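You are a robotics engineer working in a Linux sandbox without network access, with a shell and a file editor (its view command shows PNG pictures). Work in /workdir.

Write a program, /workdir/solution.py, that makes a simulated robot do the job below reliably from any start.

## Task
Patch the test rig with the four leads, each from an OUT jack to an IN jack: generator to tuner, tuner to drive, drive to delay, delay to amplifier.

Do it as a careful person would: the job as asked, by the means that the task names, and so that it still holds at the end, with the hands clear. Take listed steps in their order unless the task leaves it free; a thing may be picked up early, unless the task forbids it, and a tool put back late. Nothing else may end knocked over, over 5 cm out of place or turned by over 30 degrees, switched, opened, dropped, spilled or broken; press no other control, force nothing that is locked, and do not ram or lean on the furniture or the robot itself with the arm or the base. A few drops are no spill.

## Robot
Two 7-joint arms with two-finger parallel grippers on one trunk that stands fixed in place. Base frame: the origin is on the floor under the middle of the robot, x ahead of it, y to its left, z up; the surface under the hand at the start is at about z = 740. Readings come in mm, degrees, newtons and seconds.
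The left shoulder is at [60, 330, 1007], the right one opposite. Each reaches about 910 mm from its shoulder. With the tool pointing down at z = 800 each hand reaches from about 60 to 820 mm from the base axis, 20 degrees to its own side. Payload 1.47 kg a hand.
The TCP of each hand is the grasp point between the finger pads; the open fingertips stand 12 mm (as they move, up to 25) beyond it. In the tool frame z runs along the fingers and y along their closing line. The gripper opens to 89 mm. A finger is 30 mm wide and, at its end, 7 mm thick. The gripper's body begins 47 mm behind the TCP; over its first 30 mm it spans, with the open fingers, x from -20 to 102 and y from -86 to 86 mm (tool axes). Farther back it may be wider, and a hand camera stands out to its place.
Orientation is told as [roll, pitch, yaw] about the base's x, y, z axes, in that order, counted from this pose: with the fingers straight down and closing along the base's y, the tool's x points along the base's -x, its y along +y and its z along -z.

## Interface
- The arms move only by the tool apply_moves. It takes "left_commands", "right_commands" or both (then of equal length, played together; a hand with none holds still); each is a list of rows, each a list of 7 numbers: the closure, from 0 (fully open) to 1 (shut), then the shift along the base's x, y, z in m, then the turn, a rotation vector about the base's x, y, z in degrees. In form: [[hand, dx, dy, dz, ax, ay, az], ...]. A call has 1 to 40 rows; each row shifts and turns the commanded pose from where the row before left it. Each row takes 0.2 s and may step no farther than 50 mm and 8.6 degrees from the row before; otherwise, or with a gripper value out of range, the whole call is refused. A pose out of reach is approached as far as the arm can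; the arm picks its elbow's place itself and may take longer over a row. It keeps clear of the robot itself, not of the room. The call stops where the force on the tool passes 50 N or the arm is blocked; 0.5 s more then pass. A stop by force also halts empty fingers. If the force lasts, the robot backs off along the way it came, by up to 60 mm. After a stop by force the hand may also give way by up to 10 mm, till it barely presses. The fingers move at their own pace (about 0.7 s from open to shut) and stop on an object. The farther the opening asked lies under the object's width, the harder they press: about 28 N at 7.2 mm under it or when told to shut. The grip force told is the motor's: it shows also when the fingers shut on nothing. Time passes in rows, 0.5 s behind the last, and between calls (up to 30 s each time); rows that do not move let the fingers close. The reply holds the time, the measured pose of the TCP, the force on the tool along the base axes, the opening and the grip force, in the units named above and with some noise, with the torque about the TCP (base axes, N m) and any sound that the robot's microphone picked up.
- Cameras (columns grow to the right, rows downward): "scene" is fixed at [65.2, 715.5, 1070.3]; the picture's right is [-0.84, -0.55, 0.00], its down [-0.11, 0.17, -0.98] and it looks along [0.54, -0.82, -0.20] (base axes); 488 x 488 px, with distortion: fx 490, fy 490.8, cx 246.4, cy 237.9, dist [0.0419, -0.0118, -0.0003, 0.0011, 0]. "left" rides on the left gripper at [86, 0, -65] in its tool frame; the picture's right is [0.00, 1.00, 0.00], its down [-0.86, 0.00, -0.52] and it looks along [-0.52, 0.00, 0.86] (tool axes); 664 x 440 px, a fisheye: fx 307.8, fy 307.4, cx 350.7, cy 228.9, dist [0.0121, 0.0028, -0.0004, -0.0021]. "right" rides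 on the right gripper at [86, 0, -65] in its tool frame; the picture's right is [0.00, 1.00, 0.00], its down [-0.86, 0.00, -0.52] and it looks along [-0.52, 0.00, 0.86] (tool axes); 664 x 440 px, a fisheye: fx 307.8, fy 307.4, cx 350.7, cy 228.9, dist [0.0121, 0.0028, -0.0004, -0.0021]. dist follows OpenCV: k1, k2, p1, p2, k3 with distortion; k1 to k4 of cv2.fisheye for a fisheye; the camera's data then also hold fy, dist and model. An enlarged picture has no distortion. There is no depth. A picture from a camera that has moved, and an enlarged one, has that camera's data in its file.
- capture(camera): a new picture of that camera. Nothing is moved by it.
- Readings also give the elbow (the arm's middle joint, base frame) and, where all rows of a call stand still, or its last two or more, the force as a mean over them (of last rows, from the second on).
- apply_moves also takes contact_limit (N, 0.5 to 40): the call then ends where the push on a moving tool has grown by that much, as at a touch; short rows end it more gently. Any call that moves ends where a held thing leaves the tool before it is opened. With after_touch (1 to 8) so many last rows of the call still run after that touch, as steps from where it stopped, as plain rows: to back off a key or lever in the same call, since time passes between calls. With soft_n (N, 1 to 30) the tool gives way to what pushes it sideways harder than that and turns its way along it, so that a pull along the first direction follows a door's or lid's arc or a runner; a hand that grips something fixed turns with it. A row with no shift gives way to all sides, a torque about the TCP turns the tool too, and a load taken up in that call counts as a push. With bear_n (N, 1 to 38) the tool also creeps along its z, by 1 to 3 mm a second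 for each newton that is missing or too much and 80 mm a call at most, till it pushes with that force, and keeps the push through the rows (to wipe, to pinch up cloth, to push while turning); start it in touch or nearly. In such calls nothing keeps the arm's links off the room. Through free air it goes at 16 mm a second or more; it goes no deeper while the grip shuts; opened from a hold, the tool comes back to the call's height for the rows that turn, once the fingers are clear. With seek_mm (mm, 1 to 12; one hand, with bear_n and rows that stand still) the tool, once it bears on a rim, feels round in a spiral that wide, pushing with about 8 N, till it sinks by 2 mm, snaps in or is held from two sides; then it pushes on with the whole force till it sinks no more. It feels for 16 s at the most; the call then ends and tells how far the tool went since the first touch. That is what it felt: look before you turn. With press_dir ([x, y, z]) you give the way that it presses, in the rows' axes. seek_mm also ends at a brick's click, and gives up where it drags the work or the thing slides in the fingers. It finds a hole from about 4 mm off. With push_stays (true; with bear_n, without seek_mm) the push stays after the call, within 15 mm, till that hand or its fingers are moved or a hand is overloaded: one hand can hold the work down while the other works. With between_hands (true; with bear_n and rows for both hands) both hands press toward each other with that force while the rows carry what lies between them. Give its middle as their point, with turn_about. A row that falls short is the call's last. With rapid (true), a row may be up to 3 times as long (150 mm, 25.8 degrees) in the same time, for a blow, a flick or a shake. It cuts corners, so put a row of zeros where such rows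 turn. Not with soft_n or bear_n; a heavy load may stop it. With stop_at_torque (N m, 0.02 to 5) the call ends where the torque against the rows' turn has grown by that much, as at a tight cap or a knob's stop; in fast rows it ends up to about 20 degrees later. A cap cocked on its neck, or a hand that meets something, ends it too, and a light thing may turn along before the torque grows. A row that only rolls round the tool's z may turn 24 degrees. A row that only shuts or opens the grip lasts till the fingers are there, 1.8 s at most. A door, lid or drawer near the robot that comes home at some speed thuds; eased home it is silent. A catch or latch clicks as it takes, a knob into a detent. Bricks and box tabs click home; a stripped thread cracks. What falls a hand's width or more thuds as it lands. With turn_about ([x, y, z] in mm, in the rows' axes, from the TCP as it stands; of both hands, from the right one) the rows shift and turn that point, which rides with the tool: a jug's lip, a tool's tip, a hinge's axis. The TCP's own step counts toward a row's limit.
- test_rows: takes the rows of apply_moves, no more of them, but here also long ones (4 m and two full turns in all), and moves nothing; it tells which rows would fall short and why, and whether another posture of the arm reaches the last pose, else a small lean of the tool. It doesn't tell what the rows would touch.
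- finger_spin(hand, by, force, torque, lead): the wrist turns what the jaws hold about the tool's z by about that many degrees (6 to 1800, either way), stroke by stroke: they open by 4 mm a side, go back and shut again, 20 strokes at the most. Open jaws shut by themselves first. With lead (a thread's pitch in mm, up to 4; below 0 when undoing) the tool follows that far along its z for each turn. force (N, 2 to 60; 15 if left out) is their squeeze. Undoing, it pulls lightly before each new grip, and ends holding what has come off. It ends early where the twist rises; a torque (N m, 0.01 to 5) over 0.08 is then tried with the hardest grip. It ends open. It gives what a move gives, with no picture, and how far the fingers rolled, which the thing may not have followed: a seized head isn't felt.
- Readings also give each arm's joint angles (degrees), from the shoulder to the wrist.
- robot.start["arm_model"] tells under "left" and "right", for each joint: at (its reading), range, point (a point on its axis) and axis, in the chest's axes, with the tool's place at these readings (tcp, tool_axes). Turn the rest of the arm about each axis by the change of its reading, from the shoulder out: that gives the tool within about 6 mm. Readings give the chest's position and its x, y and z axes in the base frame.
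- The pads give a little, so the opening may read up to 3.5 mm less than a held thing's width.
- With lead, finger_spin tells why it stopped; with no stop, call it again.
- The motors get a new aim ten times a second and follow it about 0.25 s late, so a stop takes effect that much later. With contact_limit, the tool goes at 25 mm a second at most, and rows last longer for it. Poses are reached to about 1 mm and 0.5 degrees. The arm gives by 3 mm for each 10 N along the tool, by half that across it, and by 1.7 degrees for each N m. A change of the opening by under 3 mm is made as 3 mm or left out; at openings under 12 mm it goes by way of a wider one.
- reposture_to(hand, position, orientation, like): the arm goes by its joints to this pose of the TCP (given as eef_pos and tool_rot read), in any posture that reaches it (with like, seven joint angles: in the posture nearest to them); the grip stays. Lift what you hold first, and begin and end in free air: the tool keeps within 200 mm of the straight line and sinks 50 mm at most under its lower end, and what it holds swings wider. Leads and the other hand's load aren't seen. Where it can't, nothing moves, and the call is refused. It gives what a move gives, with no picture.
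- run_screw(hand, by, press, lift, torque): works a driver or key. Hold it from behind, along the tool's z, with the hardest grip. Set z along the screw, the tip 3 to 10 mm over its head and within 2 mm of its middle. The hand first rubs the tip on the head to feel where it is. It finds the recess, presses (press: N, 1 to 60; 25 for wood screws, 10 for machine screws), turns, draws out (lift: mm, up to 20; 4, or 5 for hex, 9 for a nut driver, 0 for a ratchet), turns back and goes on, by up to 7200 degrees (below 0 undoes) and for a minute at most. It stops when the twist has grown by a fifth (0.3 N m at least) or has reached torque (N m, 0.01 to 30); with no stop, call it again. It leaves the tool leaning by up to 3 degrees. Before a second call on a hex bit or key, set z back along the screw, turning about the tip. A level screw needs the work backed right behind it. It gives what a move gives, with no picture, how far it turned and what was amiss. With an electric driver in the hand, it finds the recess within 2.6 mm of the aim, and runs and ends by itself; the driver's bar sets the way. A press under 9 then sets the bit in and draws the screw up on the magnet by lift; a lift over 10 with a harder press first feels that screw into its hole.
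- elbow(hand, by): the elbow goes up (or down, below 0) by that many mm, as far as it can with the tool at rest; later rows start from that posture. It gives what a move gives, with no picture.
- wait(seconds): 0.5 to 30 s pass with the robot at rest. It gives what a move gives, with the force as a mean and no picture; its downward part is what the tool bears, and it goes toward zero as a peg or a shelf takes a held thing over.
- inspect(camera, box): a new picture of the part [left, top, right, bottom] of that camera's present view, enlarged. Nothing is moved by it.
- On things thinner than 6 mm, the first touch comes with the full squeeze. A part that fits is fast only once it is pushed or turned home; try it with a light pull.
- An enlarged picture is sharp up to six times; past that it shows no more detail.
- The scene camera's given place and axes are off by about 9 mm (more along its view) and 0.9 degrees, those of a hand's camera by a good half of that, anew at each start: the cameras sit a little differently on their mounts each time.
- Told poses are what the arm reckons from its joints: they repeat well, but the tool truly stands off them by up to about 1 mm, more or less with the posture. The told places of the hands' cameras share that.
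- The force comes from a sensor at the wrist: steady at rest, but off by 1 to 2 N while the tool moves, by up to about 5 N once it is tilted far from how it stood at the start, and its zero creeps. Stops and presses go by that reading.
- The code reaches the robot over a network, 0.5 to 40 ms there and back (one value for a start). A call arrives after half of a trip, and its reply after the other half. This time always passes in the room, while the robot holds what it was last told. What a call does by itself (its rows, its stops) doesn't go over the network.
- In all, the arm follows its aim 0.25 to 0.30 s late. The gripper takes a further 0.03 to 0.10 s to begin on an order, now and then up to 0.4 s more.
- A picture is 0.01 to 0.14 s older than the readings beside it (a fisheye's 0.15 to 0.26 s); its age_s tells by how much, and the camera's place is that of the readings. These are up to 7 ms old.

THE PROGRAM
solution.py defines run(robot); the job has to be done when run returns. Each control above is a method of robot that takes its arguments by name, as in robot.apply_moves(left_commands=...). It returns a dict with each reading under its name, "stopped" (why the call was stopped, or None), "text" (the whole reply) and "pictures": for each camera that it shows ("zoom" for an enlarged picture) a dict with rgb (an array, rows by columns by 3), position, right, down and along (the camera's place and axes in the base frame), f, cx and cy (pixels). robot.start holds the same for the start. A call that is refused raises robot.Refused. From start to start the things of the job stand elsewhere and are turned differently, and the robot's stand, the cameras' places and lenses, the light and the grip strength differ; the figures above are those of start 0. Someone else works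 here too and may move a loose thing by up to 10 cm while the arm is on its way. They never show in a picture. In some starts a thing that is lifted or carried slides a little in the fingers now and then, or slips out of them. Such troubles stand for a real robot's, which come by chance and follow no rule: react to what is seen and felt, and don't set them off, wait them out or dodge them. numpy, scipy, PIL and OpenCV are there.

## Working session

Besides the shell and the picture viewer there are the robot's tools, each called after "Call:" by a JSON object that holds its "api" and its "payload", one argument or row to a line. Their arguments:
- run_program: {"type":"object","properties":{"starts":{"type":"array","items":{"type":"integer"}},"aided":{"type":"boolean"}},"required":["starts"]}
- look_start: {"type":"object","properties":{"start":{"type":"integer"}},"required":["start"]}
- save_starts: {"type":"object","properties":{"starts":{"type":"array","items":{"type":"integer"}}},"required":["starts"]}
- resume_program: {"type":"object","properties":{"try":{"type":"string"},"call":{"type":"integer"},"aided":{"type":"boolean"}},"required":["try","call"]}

Start 0 reads:
time: 0.0
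left_eef_pos: [354.6, 166.4, 1098.0]
left_tool_rot: [0.0, 0.0, 0.1]
left_force: [0.0, 0.0, 0.0]
left_wrist_torque: [0.0, 0.0, 0.0]
left_grip_width: 88.9
left_gripper_force: 0.0
left_joint angles: [61.3, -30.2, -23.4, 120.8, -11.6, 87.4, -138.7]
left_elbow: [26.9, 433.0, 1284.0]
right_eef_pos: [411.4, -212.1, 1070.0]
right_tool_rot: [0.0, 0.0, 0.0]
right_force: [0.0, 0.0, 0.0]
right_wrist_torque: [0.0, 0.0, 0.0]
right_grip_width: 88.9
right_gripper_force: 0.1
right_joint angles: [79.0, -33.6, -45.2, 119.8, -23.2, 85.7, -139.1]
right_elbow: [71.9, -466.0, 1272.1]
chest position: [0.0, 0.1, 1006.9]
chest axes: [[1.0, 0.0004, 0.0], [-0.0004, 1.0, 0.0], [0.0, 0.0, 1.0]]
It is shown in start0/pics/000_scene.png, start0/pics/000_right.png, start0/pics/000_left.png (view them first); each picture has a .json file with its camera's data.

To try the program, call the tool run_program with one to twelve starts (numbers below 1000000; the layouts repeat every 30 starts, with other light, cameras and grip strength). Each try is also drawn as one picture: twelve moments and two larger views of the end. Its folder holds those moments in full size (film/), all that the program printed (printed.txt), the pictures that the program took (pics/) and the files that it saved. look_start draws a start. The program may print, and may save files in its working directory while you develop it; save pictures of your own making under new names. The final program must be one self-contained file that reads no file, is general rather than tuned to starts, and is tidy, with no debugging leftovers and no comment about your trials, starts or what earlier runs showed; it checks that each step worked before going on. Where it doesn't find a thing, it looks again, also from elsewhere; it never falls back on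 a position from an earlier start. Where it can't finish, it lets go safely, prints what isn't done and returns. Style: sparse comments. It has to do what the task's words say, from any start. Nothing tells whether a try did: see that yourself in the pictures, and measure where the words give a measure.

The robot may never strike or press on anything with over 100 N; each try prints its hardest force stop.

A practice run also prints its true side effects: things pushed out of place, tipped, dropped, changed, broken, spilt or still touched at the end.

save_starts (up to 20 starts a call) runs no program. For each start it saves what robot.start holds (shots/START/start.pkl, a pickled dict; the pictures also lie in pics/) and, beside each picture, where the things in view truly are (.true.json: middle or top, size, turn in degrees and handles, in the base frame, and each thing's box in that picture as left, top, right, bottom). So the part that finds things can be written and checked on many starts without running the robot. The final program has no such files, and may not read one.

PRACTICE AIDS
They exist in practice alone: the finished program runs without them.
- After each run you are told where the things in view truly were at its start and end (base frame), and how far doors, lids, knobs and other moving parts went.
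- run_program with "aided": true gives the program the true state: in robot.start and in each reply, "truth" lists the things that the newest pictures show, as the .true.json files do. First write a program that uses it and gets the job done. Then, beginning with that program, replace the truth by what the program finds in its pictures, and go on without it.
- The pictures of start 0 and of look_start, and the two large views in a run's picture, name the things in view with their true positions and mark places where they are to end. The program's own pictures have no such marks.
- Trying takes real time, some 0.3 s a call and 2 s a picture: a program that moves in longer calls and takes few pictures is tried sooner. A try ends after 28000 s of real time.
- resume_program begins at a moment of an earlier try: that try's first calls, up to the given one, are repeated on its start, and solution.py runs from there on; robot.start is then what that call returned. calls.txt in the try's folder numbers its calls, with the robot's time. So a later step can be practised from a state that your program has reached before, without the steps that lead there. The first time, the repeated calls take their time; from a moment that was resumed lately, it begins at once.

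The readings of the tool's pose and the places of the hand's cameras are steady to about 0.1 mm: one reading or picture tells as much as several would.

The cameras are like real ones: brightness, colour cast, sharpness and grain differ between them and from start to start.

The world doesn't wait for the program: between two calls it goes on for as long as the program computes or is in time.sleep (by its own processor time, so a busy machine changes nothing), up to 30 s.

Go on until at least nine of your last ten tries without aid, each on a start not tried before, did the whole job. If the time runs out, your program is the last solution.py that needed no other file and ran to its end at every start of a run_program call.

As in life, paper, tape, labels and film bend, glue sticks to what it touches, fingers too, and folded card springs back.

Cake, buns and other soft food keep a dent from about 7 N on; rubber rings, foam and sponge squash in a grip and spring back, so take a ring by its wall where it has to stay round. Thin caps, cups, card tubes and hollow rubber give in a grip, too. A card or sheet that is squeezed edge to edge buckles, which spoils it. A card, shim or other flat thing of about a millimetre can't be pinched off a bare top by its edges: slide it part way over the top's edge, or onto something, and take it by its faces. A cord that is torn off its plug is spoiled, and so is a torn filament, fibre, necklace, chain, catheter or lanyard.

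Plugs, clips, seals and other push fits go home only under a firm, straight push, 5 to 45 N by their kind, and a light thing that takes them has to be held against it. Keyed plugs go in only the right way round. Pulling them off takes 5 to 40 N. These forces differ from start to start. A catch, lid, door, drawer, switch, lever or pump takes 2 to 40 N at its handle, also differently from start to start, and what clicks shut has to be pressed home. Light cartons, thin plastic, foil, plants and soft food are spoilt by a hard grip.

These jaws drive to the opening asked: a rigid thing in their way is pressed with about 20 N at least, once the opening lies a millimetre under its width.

```bash
cd /workdir; ls -laR . | head -50; for f in start0/pics/*.json; do echo $f; cat $f; echo; done; nproc; python3 -c "import cv2, numpy, scipy; print(cv2.__version__, numpy.__version__, scipy.__version__)"; python3 --version; pip list 2>/dev/null
```

```text
.:
total 16
drwxr-xr-x  4 agent agent 4096 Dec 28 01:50 .
drwxr-xr-x 22 root  root  4096 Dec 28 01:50 ..
drwxr-xr-x  2 agent agent 4096 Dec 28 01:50 pics
drwxr-xr-x  3 agent agent 4096 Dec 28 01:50 start0

./pics:
total 8
drwxr-xr-x 2 agent agent 4096 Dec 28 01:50 .
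drwxr-xr-x 4 agent agent 4096 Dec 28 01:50 ..

./start0:
total 12
drwxr-xr-x 3 agent agent 4096 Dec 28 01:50 .
drwxr-xr-x 4 agent agent 4096 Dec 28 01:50 ..
drwxr-xr-x 2 agent agent 4096 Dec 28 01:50 pics

./start0/pics:
total 1084
drwxr-xr-x 2 agent agent   4096 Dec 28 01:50 .
drwxr-xr-x 3 agent agent   4096 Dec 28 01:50 ..
-rw-r--r-- 1 agent agent    270 Jan  1  1970 000_left.json
-rw-r--r-- 1 agent agent 344108 Jan  1  1970 000_left.png
-rw-r--r-- 1 agent agent    272 Jan  1  1970 000_right.json
-rw-r--r-- 1 agent agent 383923 Jan  1  1970 000_right.png
-rw-r--r-- 1 agent agent    275 Jan  1  1970 000_scene.json
-rw-r--r-- 1 agent agent 354996 Jan  1  1970 000_scene.png
start0/pics/000_left.json
{"position": [268.5, 166.2, 1162.7], "right": [-0.0016, 1.0, 0.0011], "down": [0.8557, 0.0008, 0.5174], "along": [0.5174, 0.0017, -0.8557], "f": 307.8, "cx": 350.7, "cy": 228.9, "fy": 307.4, "dist": [0.0121, 0.0028, -0.0004, -0.0021], "model": "fisheye", "age_s": 0.237}
start0/pics/000_right.json
{"position": [326.0, -211.1, 1135.2], "right": [-0.0001, 1.0, 0.0016], "down": [0.8557, -0.0007, 0.5176], "along": [0.5176, 0.0015, -0.8557], "f": 307.8, "cx": 350.7, "cy": 228.9, "fy": 307.4, "dist": [0.0121, 0.0028, -0.0004, -0.0021], "model": "fisheye", "age_s": 0.223}
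start0/pics/000_scene.json
{"position": [65.2, 715.5, 1070.3], "right": [-0.8361, -0.5486, 0.0], "down": [-0.1116, 0.1701, -0.9791], "along": [0.5371, -0.8186, -0.2034], "f": 490.0, "cx": 246.4, "cy": 237.9, "fy": 490.8, "dist": [0.0419, -0.0118, -0.0003, 0.0011, 0], "model": "radial", "age_s": 0.037}
2
4.12.0 2.3.5 1.16.1
Python 3.13.15
```

View /workdir/start0/pics/000_scene.png

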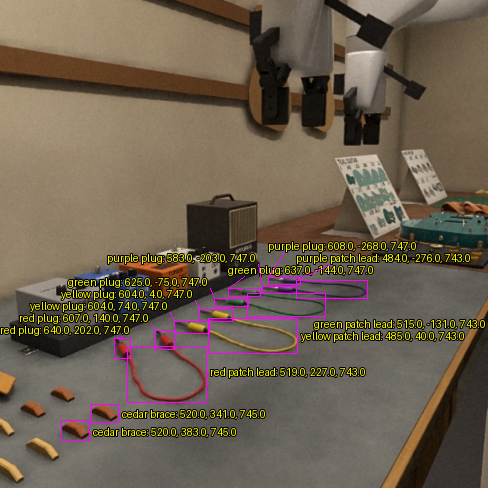

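View /workdir/start0/pics/000_right.png

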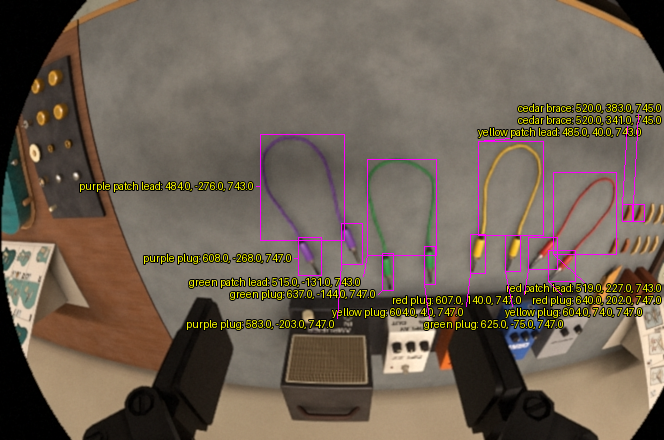

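View /workdir/start0/pics/000_left.png

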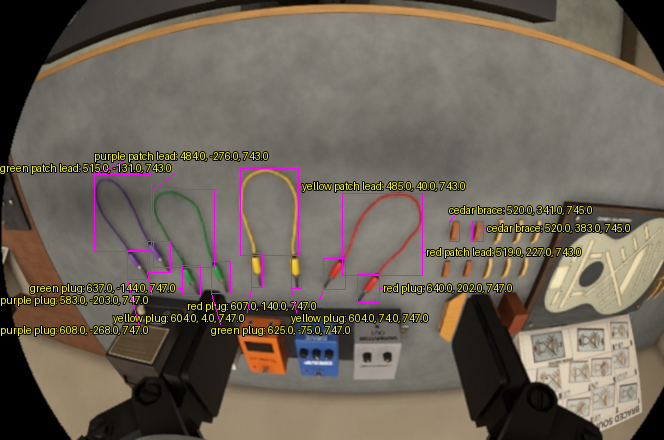

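Call:
{"api": "save_starts", "payload": {
  "starts": [0,1,2,3,4,5,6,7,8,9,10,11,12,13,14,15,16,17,18,19]
}}

```text
shots/0: start.pkl, pics/000_scene.true.json, pics/000_right.true.json, pics/000_left.true.json
shots/1: start.pkl, pics/000_scene.true.json, pics/000_right.true.json, pics/000_left.true.json
shots/2: start.pkl, pics/000_scene.true.json, pics/000_right.true.json, pics/000_left.true.json
shots/3: start.pkl, pics/000_scene.true.json, pics/000_right.true.json, pics/000_left.true.json
shots/4: start.pkl, pics/000_scene.true.json, pics/000_right.true.json, pics/000_left.true.json
shots/5: start.pkl, pics/000_scene.true.json, pics/000_right.true.json, pics/000_left.true.json
shots/6: start.pkl, pics/000_scene.true.json, pics/000_right.true.json, pics/000_left.true.json
shots/7: start.pkl, pics/000_scene.true.json, pics/000_right.true.json, pics/000_left.true.json
shots/8: start.pkl, pics/000_scene.true.json, pics/000_right.true.json, pics/000_left.true.json
shots/9: start.pkl, pics/000_scene.true.json, pics/000_right.true.json, pics/000_left.true.json
shots/10: start.pkl, pics/000_scene.true.json, pics/000_right.true.json, pics/000_left.true.json
shots/11: start.pkl, pics/000_scene.true.json, pics/000_right.true.json, pics/000_left.true.json
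shots/12: start.pkl, pics/000_scene.true.json, pics/000_right.true.json, pics/000_left.true.json
shots/13: start.pkl, pics/000_scene.true.json, pics/000_right.true.json, pics/000_left.true.json
shots/14: start.pkl, pics/000_scene.true.json, pics/000_right.true.json, pics/000_left.true.json
shots/15: start.pkl, pics/000_scene.true.json, pics/000_right.true.json, pics/000_left.true.json
shots/16: start.pkl, pics/000_scene.true.json, pics/000_right.true.json, pics/000_left.true.json
shots/17: start.pkl, pics/000_scene.true.json, pics/000_right.true.json, pics/000_left.true.json
shots/18: start.pkl, pics/000_scene.true.json, pics/000_right.true.json, pics/000_left.true.json
shots/19: start.pkl, pics/000_scene.true.json, pics/000_right.true.json, pics/000_left.true.json
```

Call:
{"api": "look_start", "payload": {
  "start": 1
}}

```text
time: 0.0
left_eef_pos: [359.0, 156.0, 1088.7]
left_tool_rot: [0.0, 0.0, 0.0]
left_force: [0.0, 0.0, 0.0]
left_wrist_torque: [0.0, 0.0, 0.0]
left_grip_width: 88.8
left_gripper_force: 0.1
left_joint angles: [61.5, -28.4, -23.5, 121.1, -11.0, 85.3, -138.5]
left_elbow: [32.0, 425.0, 1288.0]
right_eef_pos: [427.8, -177.4, 1042.7]
right_tool_rot: [0.0, -0.1, 0.0]
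right_force: [0.0, 0.0, 0.0]
right_wrist_torque: [0.0, 0.0, 0.0]
right_grip_width: 88.8
right_gripper_force: 0.1
right_joint angles: [83.9, -27.2, -50.0, 119.8, -21.0, 79.2, -138.7]
right_elbow: [89.0, -437.8, 1283.0]
chest position: [-0.0, 0.0, 1006.9]
chest axes: [[1.0, 0.0004, 0.0], [-0.0004, 1.0, 0.0], [0.0, 0.0, 1.0]]
pictures: runs/002_start1/pics/000_scene.png, runs/002_start1/pics/000_right.png, runs/002_start1/pics/000_left.png
```

Call:
{"api": "save_starts", "payload": {
  "starts": [20,21,22,23,24,25,26,27,28,29]
}}

```text
shots/20: start.pkl, pics/000_scene.true.json, pics/000_right.true.json, pics/000_left.true.json
shots/21: start.pkl, pics/000_scene.true.json, pics/000_right.true.json, pics/000_left.true.json
shots/22: start.pkl, pics/000_scene.true.json, pics/000_right.true.json, pics/000_left.true.json
shots/23: start.pkl, pics/000_scene.true.json, pics/000_right.true.json, pics/000_left.true.json
shots/24: start.pkl, pics/000_scene.true.json, pics/000_right.true.json, pics/000_left.true.json
shots/25: start.pkl, pics/000_scene.true.json, pics/000_right.true.json, pics/000_left.true.json
shots/26: start.pkl, pics/000_scene.true.json, pics/000_right.true.json, pics/000_left.true.json
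shots/27: start.pkl, pics/000_scene.true.json, pics/000_right.true.json, pics/000_left.true.json
shots/28: start.pkl, pics/000_scene.true.json, pics/000_right.true.json, pics/000_left.true.json
shots/29: start.pkl, pics/000_scene.true.json, pics/000_right.true.json, pics/000_left.true.json
```

```bash
cd /workdir; ls shots/0 shots/0/pics; for f in shots/0/pics/*.true.json; do echo $f; cat $f; echo; done; python3 -c "
import pickle
d=pickle.load(open('shots/0/start.pkl','rb'))
for k,v in d.items():
    if k=='pictures':
        for c,p in v.items(): print(c,{a:(b if a!='rgb' else b.shape) for a,b in p.items()})
    else: print(k,repr(v))
"
```

```text
shots/0:
pics
start.pkl

shots/0/pics:
000_left.json
000_left.png
000_left.true.json
000_right.json
000_right.png
000_right.true.json
000_scene.json
000_scene.png
000_scene.true.json
shots/0/pics/000_left.true.json
{"time_s": 0.0, "things": [{"name": "red patch lead", "centre": [519.0, 227.0, 743.0], "corners": [[459.0, 226.0, 742.0], [575.0, 157.0, 747.0], [608.0, 219.0, 747.0], [489.0, 280.0, 742.0]], "top_z": 747.0, "box": [342, 193, 422, 275]}, {"name": "red plug", "centre": [640.0, 202.0, 747.0], "size": [14.0, 14.0, 76.0], "yaw": -118.0, "tilt": 90, "foot_top_z": [740.0, 754.0], "box": [357, 274, 379, 302]}, {"name": "red plug", "centre": [607.0, 140.0, 747.0], "size": [14.0, 14.0, 76.0], "yaw": -118.0, "tilt": 90, "foot_top_z": [740.0, 754.0], "box": [323, 258, 345, 289]}, {"name": "yellow patch lead", "centre": [485.0, 40.0, 743.0], "corners": [[430.0, 70.0, 742.0], [431.0, 11.0, 742.0], [568.0, 4.0, 747.0], [568.0, 74.0, 747.0]], "top_z": 747.0, "box": [240, 168, 298, 255]}, {"name": "yellow plug", "centre": [604.0, 74.0, 747.0], "size": [14.0, 14.0, 76.0], "yaw": -90.0, "tilt": 90, "foot_top_z": [740.0, 754.0], "box":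 [291, 255, 301, 288]}, {"name": "yellow plug", "centre": [604.0, 4.0, 747.0], "size": [14.0, 14.0, 76.0], "yaw": -90.0, "tilt": 90, "foot_top_z": [740.0, 754.0], "box": [251, 253, 262, 287]}, {"name": "green patch lead", "centre": [515.0, -131.0, 743.0], "corners": [[466.0, -100.0, 742.0], [469.0, -176.0, 742.0], [602.0, -150.0, 747.0], [589.0, -81.0, 747.0]], "top_z": 747.0, "box": [153, 189, 214, 267]}, {"name": "green plug", "centre": [625.0, -75.0, 747.0], "size": [14.0, 14.0, 76.0], "yaw": -80.0, "tilt": 90, "foot_top_z": [740.0, 754.0], "box": [211, 261, 230, 293]}, {"name": "green plug", "centre": [637.0, -144.0, 747.0], "size": [14.0, 14.0, 76.0], "yaw": -79.0, "tilt": 90, "foot_top_z": [740.0, 754.0], "box": [182, 265, 200, 295]}, {"name": "purple patch lead", "centre": [484.0, -276.0, 743.0], "corners": [[424.0, -262.0, 742.0], [439.0, -320.0, 742.0], [574.0, -281.0, 747.0], [550.0, -215.0, 747.0]], "top_z": 747.0, "box": [94, 174, 151, 251]}, {"name": "purple plug", "centre": [583.0, -203.0, 747.0], "size": [14.0, 14.0, 76.0], "yaw": -70.0, "tilt": 90, "foot_top_z": [740.0, 754.0], "box": [147, 241, 170, 272]}, {"name": "purple plug", "centre": [608.0, -268.0, 747.0], "size": [14.0, 14.0, 76.0], "yaw": -70.0, "tilt": 90, "foot_top_z": [740.0, 754.0], "box": [127, 250, 149, 279]}, {"name": "cedar brace", "centre": [520.0, 341.0, 745.0], "size": [36.0, 10.0, 11.0], "yaw": 0.0, "tilt": 0, "foot_top_z": [740.0, 751.0], "box": [449, 221, 459, 241]}, {"name": "cedar brace", "centre": [520.0, 383.0, 745.0], "size": [36.0, 10.0, 11.0], "yaw": 0.0, "tilt": 0, "foot_top_z": [740.0, 751.0], "box": [472, 221, 483, 241]}]}
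shots/0/pics/000_right.true.json
{"time_s": 0.0, "things": [{"name": "red patch lead", "centre": [519.0, 227.0, 743.0], "corners": [[459.0, 226.0, 742.0], [575.0, 157.0, 747.0], [608.0, 219.0, 747.0], [489.0, 280.0, 742.0]], "top_z": 747.0, "box": [553, 172, 616, 254]}, {"name": "red plug", "centre": [640.0, 202.0, 747.0], "size": [14.0, 14.0, 76.0], "yaw": -118.0, "tilt": 90, "foot_top_z": [740.0, 754.0], "box": [548, 250, 575, 281]}, {"name": "red plug", "centre": [607.0, 140.0, 747.0], "size": [14.0, 14.0, 76.0], "yaw": -118.0, "tilt": 90, "foot_top_z": [740.0, 754.0], "box": [528, 237, 557, 269]}, {"name": "yellow patch lead", "centre": [485.0, 40.0, 743.0], "corners": [[430.0, 70.0, 742.0], [431.0, 11.0, 742.0], [568.0, 4.0, 747.0], [568.0, 74.0, 747.0]], "top_z": 747.0, "box": [478, 141, 543, 235]}, {"name": "yellow plug", "centre": [604.0, 74.0, 747.0], "size": [14.0, 14.0, 76.0], "yaw": -90.0, "tilt": 90, "foot_top_z": [740.0, 754.0], "box": [505, 235, 520, 271]}, {"name": "yellow plug", "centre": [604.0, 4.0, 747.0], "size": [14.0, 14.0, 76.0], "yaw": -90.0, "tilt": 90, "foot_top_z": [740.0, 754.0], "box": [470, 234, 485, 273]}, {"name": "green patch lead", "centre": [515.0, -131.0, 743.0], "corners": [[466.0, -100.0, 742.0], [469.0, -176.0, 742.0], [602.0, -150.0, 747.0], [589.0, -81.0, 747.0]], "top_z": 747.0, "box": [367, 159, 436, 255]}, {"name": "green plug", "centre": [625.0, -75.0, 747.0], "size": [14.0, 14.0, 76.0], "yaw": -80.0, "tilt": 90, "foot_top_z": [740.0, 754.0], "box": [424, 246, 435, 284]}, {"name": "green plug", "centre": [637.0, -144.0, 747.0], "size": [14.0, 14.0, 76.0], "yaw": -79.0, "tilt": 90, "foot_top_z": [740.0, 754.0], "box": [382, 253, 393, 290]}, {"name": "purple patch lead", "centre": [484.0, -276.0, 743.0], "corners": [[424.0, -262.0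, 742.0], [439.0, -320.0, 742.0], [574.0, -281.0, 747.0], [550.0, -215.0, 747.0]], "top_z": 747.0, "box": [260, 134, 344, 240]}, {"name": "purple plug", "centre": [583.0, -203.0, 747.0], "size": [14.0, 14.0, 76.0], "yaw": -70.0, "tilt": 90, "foot_top_z": [740.0, 754.0], "box": [341, 223, 362, 264]}, {"name": "purple plug", "centre": [608.0, -268.0, 747.0], "size": [14.0, 14.0, 76.0], "yaw": -70.0, "tilt": 90, "foot_top_z": [740.0, 754.0], "box": [298, 237, 321, 275]}, {"name": "cedar brace", "centre": [520.0, 341.0, 745.0], "size": [36.0, 10.0, 11.0], "yaw": 0.0, "tilt": 0, "foot_top_z": [740.0, 751.0], "box": [622, 204, 632, 221]}, {"name": "cedar brace", "centre": [520.0, 383.0, 745.0], "size": [36.0, 10.0, 11.0], "yaw": 0.0, "tilt": 0, "foot_top_z": [740.0, 751.0], "box": [633, 204, 644, 221]}]}
shots/0/pics/000_scene.true.json
{"time_s": 0.0, "things": [{"name": "red patch lead", "centre": [519.0, 227.0, 743.0], "corners": [[459.0, 226.0, 742.0], [575.0, 157.0, 747.0], [608.0, 219.0, 747.0], [489.0, 280.0, 742.0]], "top_z": 747.0, "box": [127, 346, 206, 402]}, {"name": "red plug", "centre": [640.0, 202.0, 747.0], "size": [14.0, 14.0, 76.0], "yaw": -118.0, "tilt": 90, "foot_top_z": [740.0, 754.0], "box": [114, 338, 130, 358]}, {"name": "red plug", "centre": [607.0, 140.0, 747.0], "size": [14.0, 14.0, 76.0], "yaw": -118.0, "tilt": 90, "foot_top_z": [740.0, 754.0], "box": [155, 330, 174, 349]}, {"name": "yellow patch lead", "centre": [485.0, 40.0, 743.0], "corners": [[430.0, 70.0, 742.0], [431.0, 11.0, 742.0], [568.0, 4.0, 747.0], [568.0, 74.0, 747.0]], "top_z": 747.0, "box": [208, 318, 297, 353]}, {"name": "yellow plug", "centre": [604.0, 74.0, 747.0], "size": [14.0, 14.0, 76.0], "yaw": -90.0, "tilt": 90, "foot_top_z": [740.0, 754.0], "box": [174, 321, 209, 333]}, {"name":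 "yellow plug", "centre": [604.0, 4.0, 747.0], "size": [14.0, 14.0, 76.0], "yaw": -90.0, "tilt": 90, "foot_top_z": [740.0, 754.0], "box": [199, 309, 232, 321]}, {"name": "green patch lead", "centre": [515.0, -131.0, 743.0], "corners": [[466.0, -100.0, 742.0], [469.0, -176.0, 742.0], [602.0, -150.0, 747.0], [589.0, -81.0, 747.0]], "top_z": 747.0, "box": [247, 293, 325, 316]}, {"name": "green plug", "centre": [625.0, -75.0, 747.0], "size": [14.0, 14.0, 76.0], "yaw": -80.0, "tilt": 90, "foot_top_z": [740.0, 754.0], "box": [214, 298, 248, 306]}, {"name": "green plug", "centre": [637.0, -144.0, 747.0], "size": [14.0, 14.0, 76.0], "yaw": -79.0, "tilt": 90, "foot_top_z": [740.0, 754.0], "box": [228, 288, 260, 296]}, {"name": "purple patch lead", "centre": [484.0, -276.0, 743.0], "corners": [[424.0, -262.0, 742.0], [439.0, -320.0, 742.0], [574.0, -281.0, 747.0], [550.0, -215.0, 747.0]], "top_z": 747.0, "box": [296, 280, 367, 298]}, {"name": "purple plug", "centre": [583.0, -203.0, 747.0], "size": [14.0, 14.0, 76.0], "yaw": -70.0, "tilt": 90, "foot_top_z": [740.0, 754.0], "box": [262, 286, 296, 293]}, {"name": "purple plug", "centre": [608.0, -268.0, 747.0], "size": [14.0, 14.0, 76.0], "yaw": -70.0, "tilt": 90, "foot_top_z": [740.0, 754.0], "box": [268, 277, 300, 284]}, {"name": "cedar brace", "centre": [520.0, 341.0, 745.0], "size": [36.0, 10.0, 11.0], "yaw": 0.0, "tilt": 0, "foot_top_z": [740.0, 751.0], "box": [91, 404, 118, 422]}, {"name": "cedar brace", "centre": [520.0, 383.0, 745.0], "size": [36.0, 10.0, 11.0], "yaw": 0.0, "tilt": 0, "foot_top_z": [740.0, 751.0], "box": [61, 420, 89, 440]}]}
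stopped None
text 'time: 0.0\nleft_eef_pos: [354.6, 166.4, 1098.0]\nleft_tool_rot: [0.0, 0.0, 0.1]\nleft_force: [0.0, 0.0, 0.0]\nleft_wrist_torque: [0.0, 0.0, 0.0]\nleft_grip_width: 88.9\nleft_gripper_force: 0.0\nleft_joint angles: [61.3, -30.2, -23.4, 120.8, -11.6, 87.4, -138.7]\nleft_elbow: [26.9, 433.0, 1284.0]\nright_eef_pos: [411.4, -212.1, 1070.0]\nright_tool_rot: [0.0, 0.0, 0.0]\nright_force: [0.0, 0.0, 0.0]\nright_wrist_torque: [0.0, 0.0, 0.0]\nright_grip_width: 88.9\nright_gripper_force: 0.1\nright_joint angles: [79.0, -33.6, -45.2, 119.8, -23.2, 85.7, -139.1]\nright_elbow: [71.9, -466.0, 1272.1]\nchest position: [0.0, 0.1, 1006.9]\nchest axes: [[1.0, 0.0004, 0.0], [-0.0004, 1.0, 0.0], [0.0, 0.0, 1.0]]'
time 0.0
left_eef_pos [354.6, 166.4, 1098.0]
left_tool_rot [0.0, 0.0, 0.1]
left_force [0.0, 0.0, 0.0]
left_wrist_torque [0.0, 0.0, 0.0]
left_grip_width 88.9
left_gripper_force 0.0
left_joint angles [61.3, -30.2, -23.4, 120.8, -11.6, 87.4, -138.7]
left_elbow [26.9, 433.0, 1284.0]
right_eef_pos [411.4, -212.1, 1070.0]
right_tool_rot [0.0, 0.0, 0.0]
right_force [0.0, 0.0, 0.0]
right_wrist_torque [0.0, 0.0, 0.0]
right_grip_width 88.9
right_gripper_force 0.1
right_joint angles [79.0, -33.6, -45.2, 119.8, -23.2, 85.7, -139.1]
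right_elbow [71.9, -466.0, 1272.1]
chest position [0.0, 0.1, 1006.9]
chest axes [[1.0, 0.0004, 0.0], [-0.0004, 1.0, 0.0], [0.0, 0.0, 1.0]]
scene {'position': array([  65.2,  715.5, 1070.3]), 'right': array([-0.8361, -0.5486,  0.    ]), 'down': array([-0.1116,  0.1701, -0.9791]), 'along': array([ 0.5371, -0.8186, -0.2034]), 'f': 490.0, 'cx': 246.4, 'cy': 237.9, 'fy': 490.8, 'dist': array([ 0.0419, -0.0118, -0.0003,  0.0011,  0.    ]), 'model': 'radial', 'age_s': 0.037, 'rgb': (488, 488, 3)}
right {'position': array([ 326. , -211.1, 1135.2]), 'right': array([-1.0e-04,  1.0e+00,  1.6e-03]), 'down': array([ 8.557e-01, -7.000e-04,  5.176e-01]), 'along': array([ 0.5176,  0.0015, -0.8557]), 'f': 307.8, 'cx': 350.7, 'cy': 228.9, 'fy': 307.4, 'dist': array([ 0.0121,  0.0028, -0.0004, -0.0021]), 'model': 'fisheye', 'age_s': 0.223, 'rgb': (440, 664, 3)}
left {'position': array([ 268.5,  166.2, 1162.7]), 'right': array([-0.0016,  1.    ,  0.0011]), 'down': array([8.557e-01, 8.000e-04, 5.174e-01]), 'along': array([ 0.5174,  0.0017, -0.8557]), 'f': 307.8, 'cx': 350.7, 'cy': 228.9, 'fy': 307.4, 'dist': array([ 0.0121,  0.0028, -0.0004, -0.0021]), 'model': 'fisheye', 'age_s': 0.237, 'rgb': (440, 664, 3)}
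arm_model {'left': {'at': [61.29, -30.2, -23.44, 120.76, -11.56, 87.38, -138.69], 'range': [[-175.0, 175.0], [-116.0, 118.0], [-175.0, 175.0], [-3.0, 181.0], [-175.0, 175.0], [-95.0, 178.0], [-175.0, 175.0]], 'point': [[60.0, 330.0, 0.0], [60.0, 330.0, 0.0], [-10.8, 459.3, 253.2], [27.5, 432.8, 277.5], [297.5, 216.5, 337.7], [297.5, 216.5, 337.7], [354.6, 166.3, 240.7]], 'axis': [[0.0, 0.0, -1.0], [0.8771, 0.4804, 0.0], [0.2416, -0.4412, -0.8643], [0.6395, 0.7423, -0.2001], [-0.7507, 0.659, 0.0455], [0.6597, 0.7515, 0.0], [-0.0002, 0.0001, 1.0]], 'slides': [False, False, False, False, False, False, False], 'tcp': [354.6, 166.3, 90.9], 'tool_axes': [[-1.0, -0.0006, -0.0002], [-0.0006, 1.0, -0.0001], [0.0002, -0.0001, -1.0]]}, 'right': {'at': [79.0, -33.6, -45.17, 119.78, -23.15, 85.65, -139.1], 'range': [[-175.0, 175.0], [-116.0, 118.0], [-175.0, 175.0], [-3.0, 181.0], [-175.0, 175.0], [-95.0, 178.0], [-175.0, 175.0]], 'point': [[60.0, -330.0, 0.0], [60.0, -330.0, 0.0], [29.1, -489.2, 244.0], [71.5, -466.0, 264.5], [353.7, -262.1, 309.9], [353.7, -262.1, 309.9], [411.2, -212.2, 212.9]], 'axis': [[0.0, 0.0, 1.0], [-0.9816, 0.1909, 0.0], [-0.1056, -0.5432, 0.8329], [-0.5793, 0.7144, 0.3925], [0.754, 0.6526, -0.075], [-0.6544, 0.7561, 0.0004], [0.0003, 0.0008, -1.0]], 'slides': [False, False, False, False, False, False, False], 'tcp': [411.3, -212.1, 63.1], 'tool_axes': [[-1.0, 0.0005, -0.0003], [0.0005, 1.0, 0.0008], [0.0003, 0.0008, -1.0]]}}
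```

View /workdir/runs/002_start1/pics/000_scene.png

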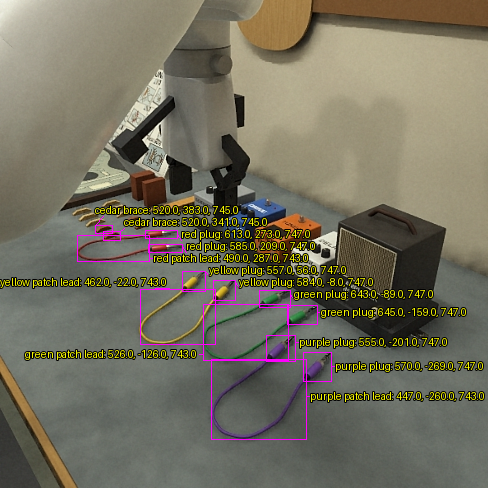

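```bash
cd /workdir; mkdir -p dev; cat > dev/mont.py <<'E'
import pickle, numpy as np, cv2
for cam,n,cols in (('scene',15,5),('left',10,3),('right',10,3)):
    for k in range(0,30,n):
        ims=[]
        for s in range(k,k+n):
            d=pickle.load(open(f'shots/{s}/start.pkl','rb'))
            im=d['pictures'][cam]['rgb'][:,:,::-1].copy()
            if cam=='scene': im=cv2.resize(im,(400,400))
            else: im=cv2.resize(im,(664,440))
            cv2.putText(im,str(s),(5,25),0,0.9,(0,255,255),2)
            ims.append(im)
        while len(ims)%cols: ims.append(ims[0]*0)
        cv2.imwrite(f'dev/m_{cam}_{k}.png',np.vstack([np.hstack(ims[i:i+cols]) for i in range(0,len(ims),cols)]))
for s in range(30):
    d=pickle.load(open(f'shots/{s}/start.pkl','rb'))
    p=d['pictures']
    print(s,d['left_eef_pos'],d['right_eef_pos'],p['scene']['position'],p['scene']['rgb'].shape,p['scene']['f'],p['left']['rgb'].shape,p['left']['f'],p['left'].get('model'),p['right']['f'],d['chest position'])
E
python3 dev/mont.py
```

```text
0 [354.6, 166.4, 1098.0] [411.4, -212.1, 1070.0] [  65.2  715.5 1070.3] (488, 488, 3) 490.0 (440, 664, 3) 307.8 fisheye 307.8 [0.0, 0.1, 1006.9]
1 [359.0, 156.0, 1088.7] [427.8, -177.4, 1042.7] [  77.9 -686.2 1290.2] (488, 488, 3) 512.3 (440, 664, 3) 307.8 fisheye 307.8 [-0.0, 0.0, 1006.9]
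2 [446.4, 124.1, 1025.3] [390.0, -249.2, 1070.6] [  74.4  608.7 1113.9] (488, 488, 3) 500.9 (440, 664, 3) 307.8 fisheye 307.8 [-0.1, -0.1, 1007.1]
3 [427.4, 175.4, 1048.1] [377.4, -103.8, 1092.9] [-132.  -902.6 1385. ] (488, 488, 3) 658.6 (440, 664, 3) 307.8 fisheye 307.8 [0.1, 0.0, 1006.9]
4 [440.8, 139.8, 1027.7] [418.4, -197.7, 1023.9] [  80.9  700.3 1169.9] (488, 488, 3) 496.5 (440, 664, 3) 307.8 fisheye 307.8 [-0.1, -0.0, 1007.1]
5 [586.7, 290.6, 1008.4] [342.7, -188.8, 1114.6] [  65.   706.4 1111.1] (488, 488, 3) 567.5 (440, 664, 3) 307.8 fisheye 307.8 [-0.1, -0.1, 1007.1]
6 [427.6, 176.6, 1050.0] [418.6, -198.3, 1070.2] [ 190.9 -821.  1089.5] (488, 488, 3) 443.5 (440, 664, 3) 307.8 fisheye 307.8 [0.1, 0.1, 1006.8]
7 [389.9, 249.6, 1059.5] [440.2, -143.4, 1011.2] [ -69.6  655.9 1211.3] (488, 488, 3) 598.5 (440, 664, 3) 307.8 fisheye 307.8 [-0.1, -0.0, 1007.0]
8 [345.8, 184.0, 1105.1] [369.2, -129.9, 1088.4] [-9.0000e-01  7.1420e+02  1.2288e+03] (488, 488, 3) 474.0 (440, 664, 3) 307.8 fisheye 307.8 [-0.2, 0.0, 1007.1]
9 [367.2, 135.9, 1075.5] [359.8, -155.3, 1087.3] [-163.7 -909.6 1423. ] (488, 488, 3) 658.6 (440, 664, 3) 307.8 fisheye 307.8 [0.2, -0.1, 1007.0]
10 [427.5, 244.1, 1025.6] [429.3, -172.7, 1035.2] [ 190.7  831.7 1082.3] (488, 488, 3) 524.8 (440, 664, 3) 307.8 fisheye 307.8 [-0.1, -0.0, 1006.9]
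11 [440.1, 144.2, 1062.4] [426.1, -180.7, 1039.1] [  29.3 -717.5 1124.5] (488, 488, 3) 458.5 (440, 664, 3) 307.8 fisheye 307.8 [0.1, -0.1, 1007.1]
12 [485.3, 224.6, 1005.4] [461.4, -242.9, 1006.4] [ 623.9  833.  1830.5] (488, 488, 3) 658.6 (440, 664, 3) 307.8 fisheye 307.8 [-0.1, 0.1, 1006.9]
13 [414.9, 205.1, 1020.1] [485.5, -224.0, 1006.6] [ 641.8  609.7 1555.5] (488, 488, 3) 513.7 (440, 664, 3) 307.8 fisheye 307.8 [0.1, -0.1, 1007.1]
14 [435.3, 156.8, 1040.5] [417.5, -199.2, 1037.6] [ -51.6 -640.1 1153.5] (488, 488, 3) 619.5 (440, 664, 3) 307.8 fisheye 307.8 [-0.1, 0.0, 1006.9]
15 [376.7, 108.1, 1074.8] [426.6, -312.4, 1053.4] [ -85.  -669.8 1223.3] (488, 488, 3) 595.4 (440, 664, 3) 307.8 fisheye 307.8 [-0.1, -0.1, 1007.3]
16 [467.7, 249.4, 1036.1] [429.7, -174.3, 1037.1] [-164.   974.2 1306.6] (488, 488, 3) 658.6 (440, 664, 3) 307.8 fisheye 307.8 [-0.1, -0.1, 1006.9]
17 [355.0, 165.0, 1110.2] [398.0, -235.2, 1045.1] [ 169.2 -772.  1221.5] (488, 488, 3) 444.1 (440, 664, 3) 307.8 fisheye 307.8 [0.1, 0.1, 1007.0]
18 [402.7, 228.0, 1103.9] [423.8, -187.4, 1064.3] [-164.1 -914.6 1306.6] (488, 488, 3) 658.6 (440, 664, 3) 307.8 fisheye 307.8 [-0.2, 0.0, 1007.0]
19 [407.1, 220.0, 1065.9] [359.9, -154.2, 1084.8] [  -4.4 -632.1 1152.9] (488, 488, 3) 531.1 (440, 664, 3) 307.8 fisheye 307.8 [-0.1, -0.2, 1006.9]
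20 [369.3, 132.4, 1078.3] [361.7, -150.1, 1109.1] [ -27.6  608.2 1191.5] (488, 488, 3) 658.6 (440, 664, 3) 307.8 fisheye 307.8 [0.0, 0.0, 1007.0]
21 [376.5, 107.5, 1102.7] [408.0, -278.3, 1113.9] [-253.1 -968.5 1343.5] (488, 488, 3) 658.6 (440, 664, 3) 307.8 fisheye 307.8 [0.0, 0.0, 1006.9]
22 [356.7, 161.0, 1092.7] [415.0, -204.0, 1019.8] [ 187.9  760.  1221.7] (488, 488, 3) 541.7 (440, 664, 3) 307.8 fisheye 307.8 [-0.1, -0.2, 1007.0]
23 [417.3, 200.6, 1089.7] [442.1, -135.6, 1043.5] [-208.3  941.7 1357. ] (488, 488, 3) 658.6 (440, 664, 3) 307.8 fisheye 307.8 [0.0, 0.2, 1007.1]
24 [459.1, 187.1, 1060.3] [419.2, -196.0, 1064.1] [ 599.8 -582.6 1621.1] (488, 488, 3) 526.4 (440, 664, 3) 307.8 fisheye 307.8 [-0.1, -0.0, 1006.8]
25 [400.0, 232.2, 1097.9] [421.3, -192.1, 1025.8] [ -64.5  614.3 1207.7] (488, 488, 3) 583.8 (440, 664, 3) 307.8 fisheye 307.8 [-0.0, -0.0, 1007.0]
26 [374.3, 115.3, 1101.8] [365.9, -137.2, 1089.2] [   7.   639.9 1217. ] (488, 488, 3) 529.2 (440, 664, 3) 307.8 fisheye 307.8 [0.1, 0.0, 1006.9]
27 [446.0, 122.9, 1019.3] [421.6, -191.1, 1079.2] [   6.1  608.6 1255.9] (488, 488, 3) 609.1 (440, 664, 3) 307.8 fisheye 307.8 [-0.0, 0.0, 1007.2]
28 [445.9, 123.7, 1010.5] [386.5, -254.5, 1113.8] [-161.2  871.9 1317.1] (488, 488, 3) 658.6 (440, 664, 3) 307.8 fisheye 307.8 [0.0, 0.1, 1007.0]
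29 [449.7, 211.5, 1088.5] [407.8, -217.9, 1077.3] [-209.8  903.4 1267.6] (488, 488, 3) 658.6 (440, 664, 3) 307.8 fisheye 307.8 [0.1, 0.0, 1007.1]
```

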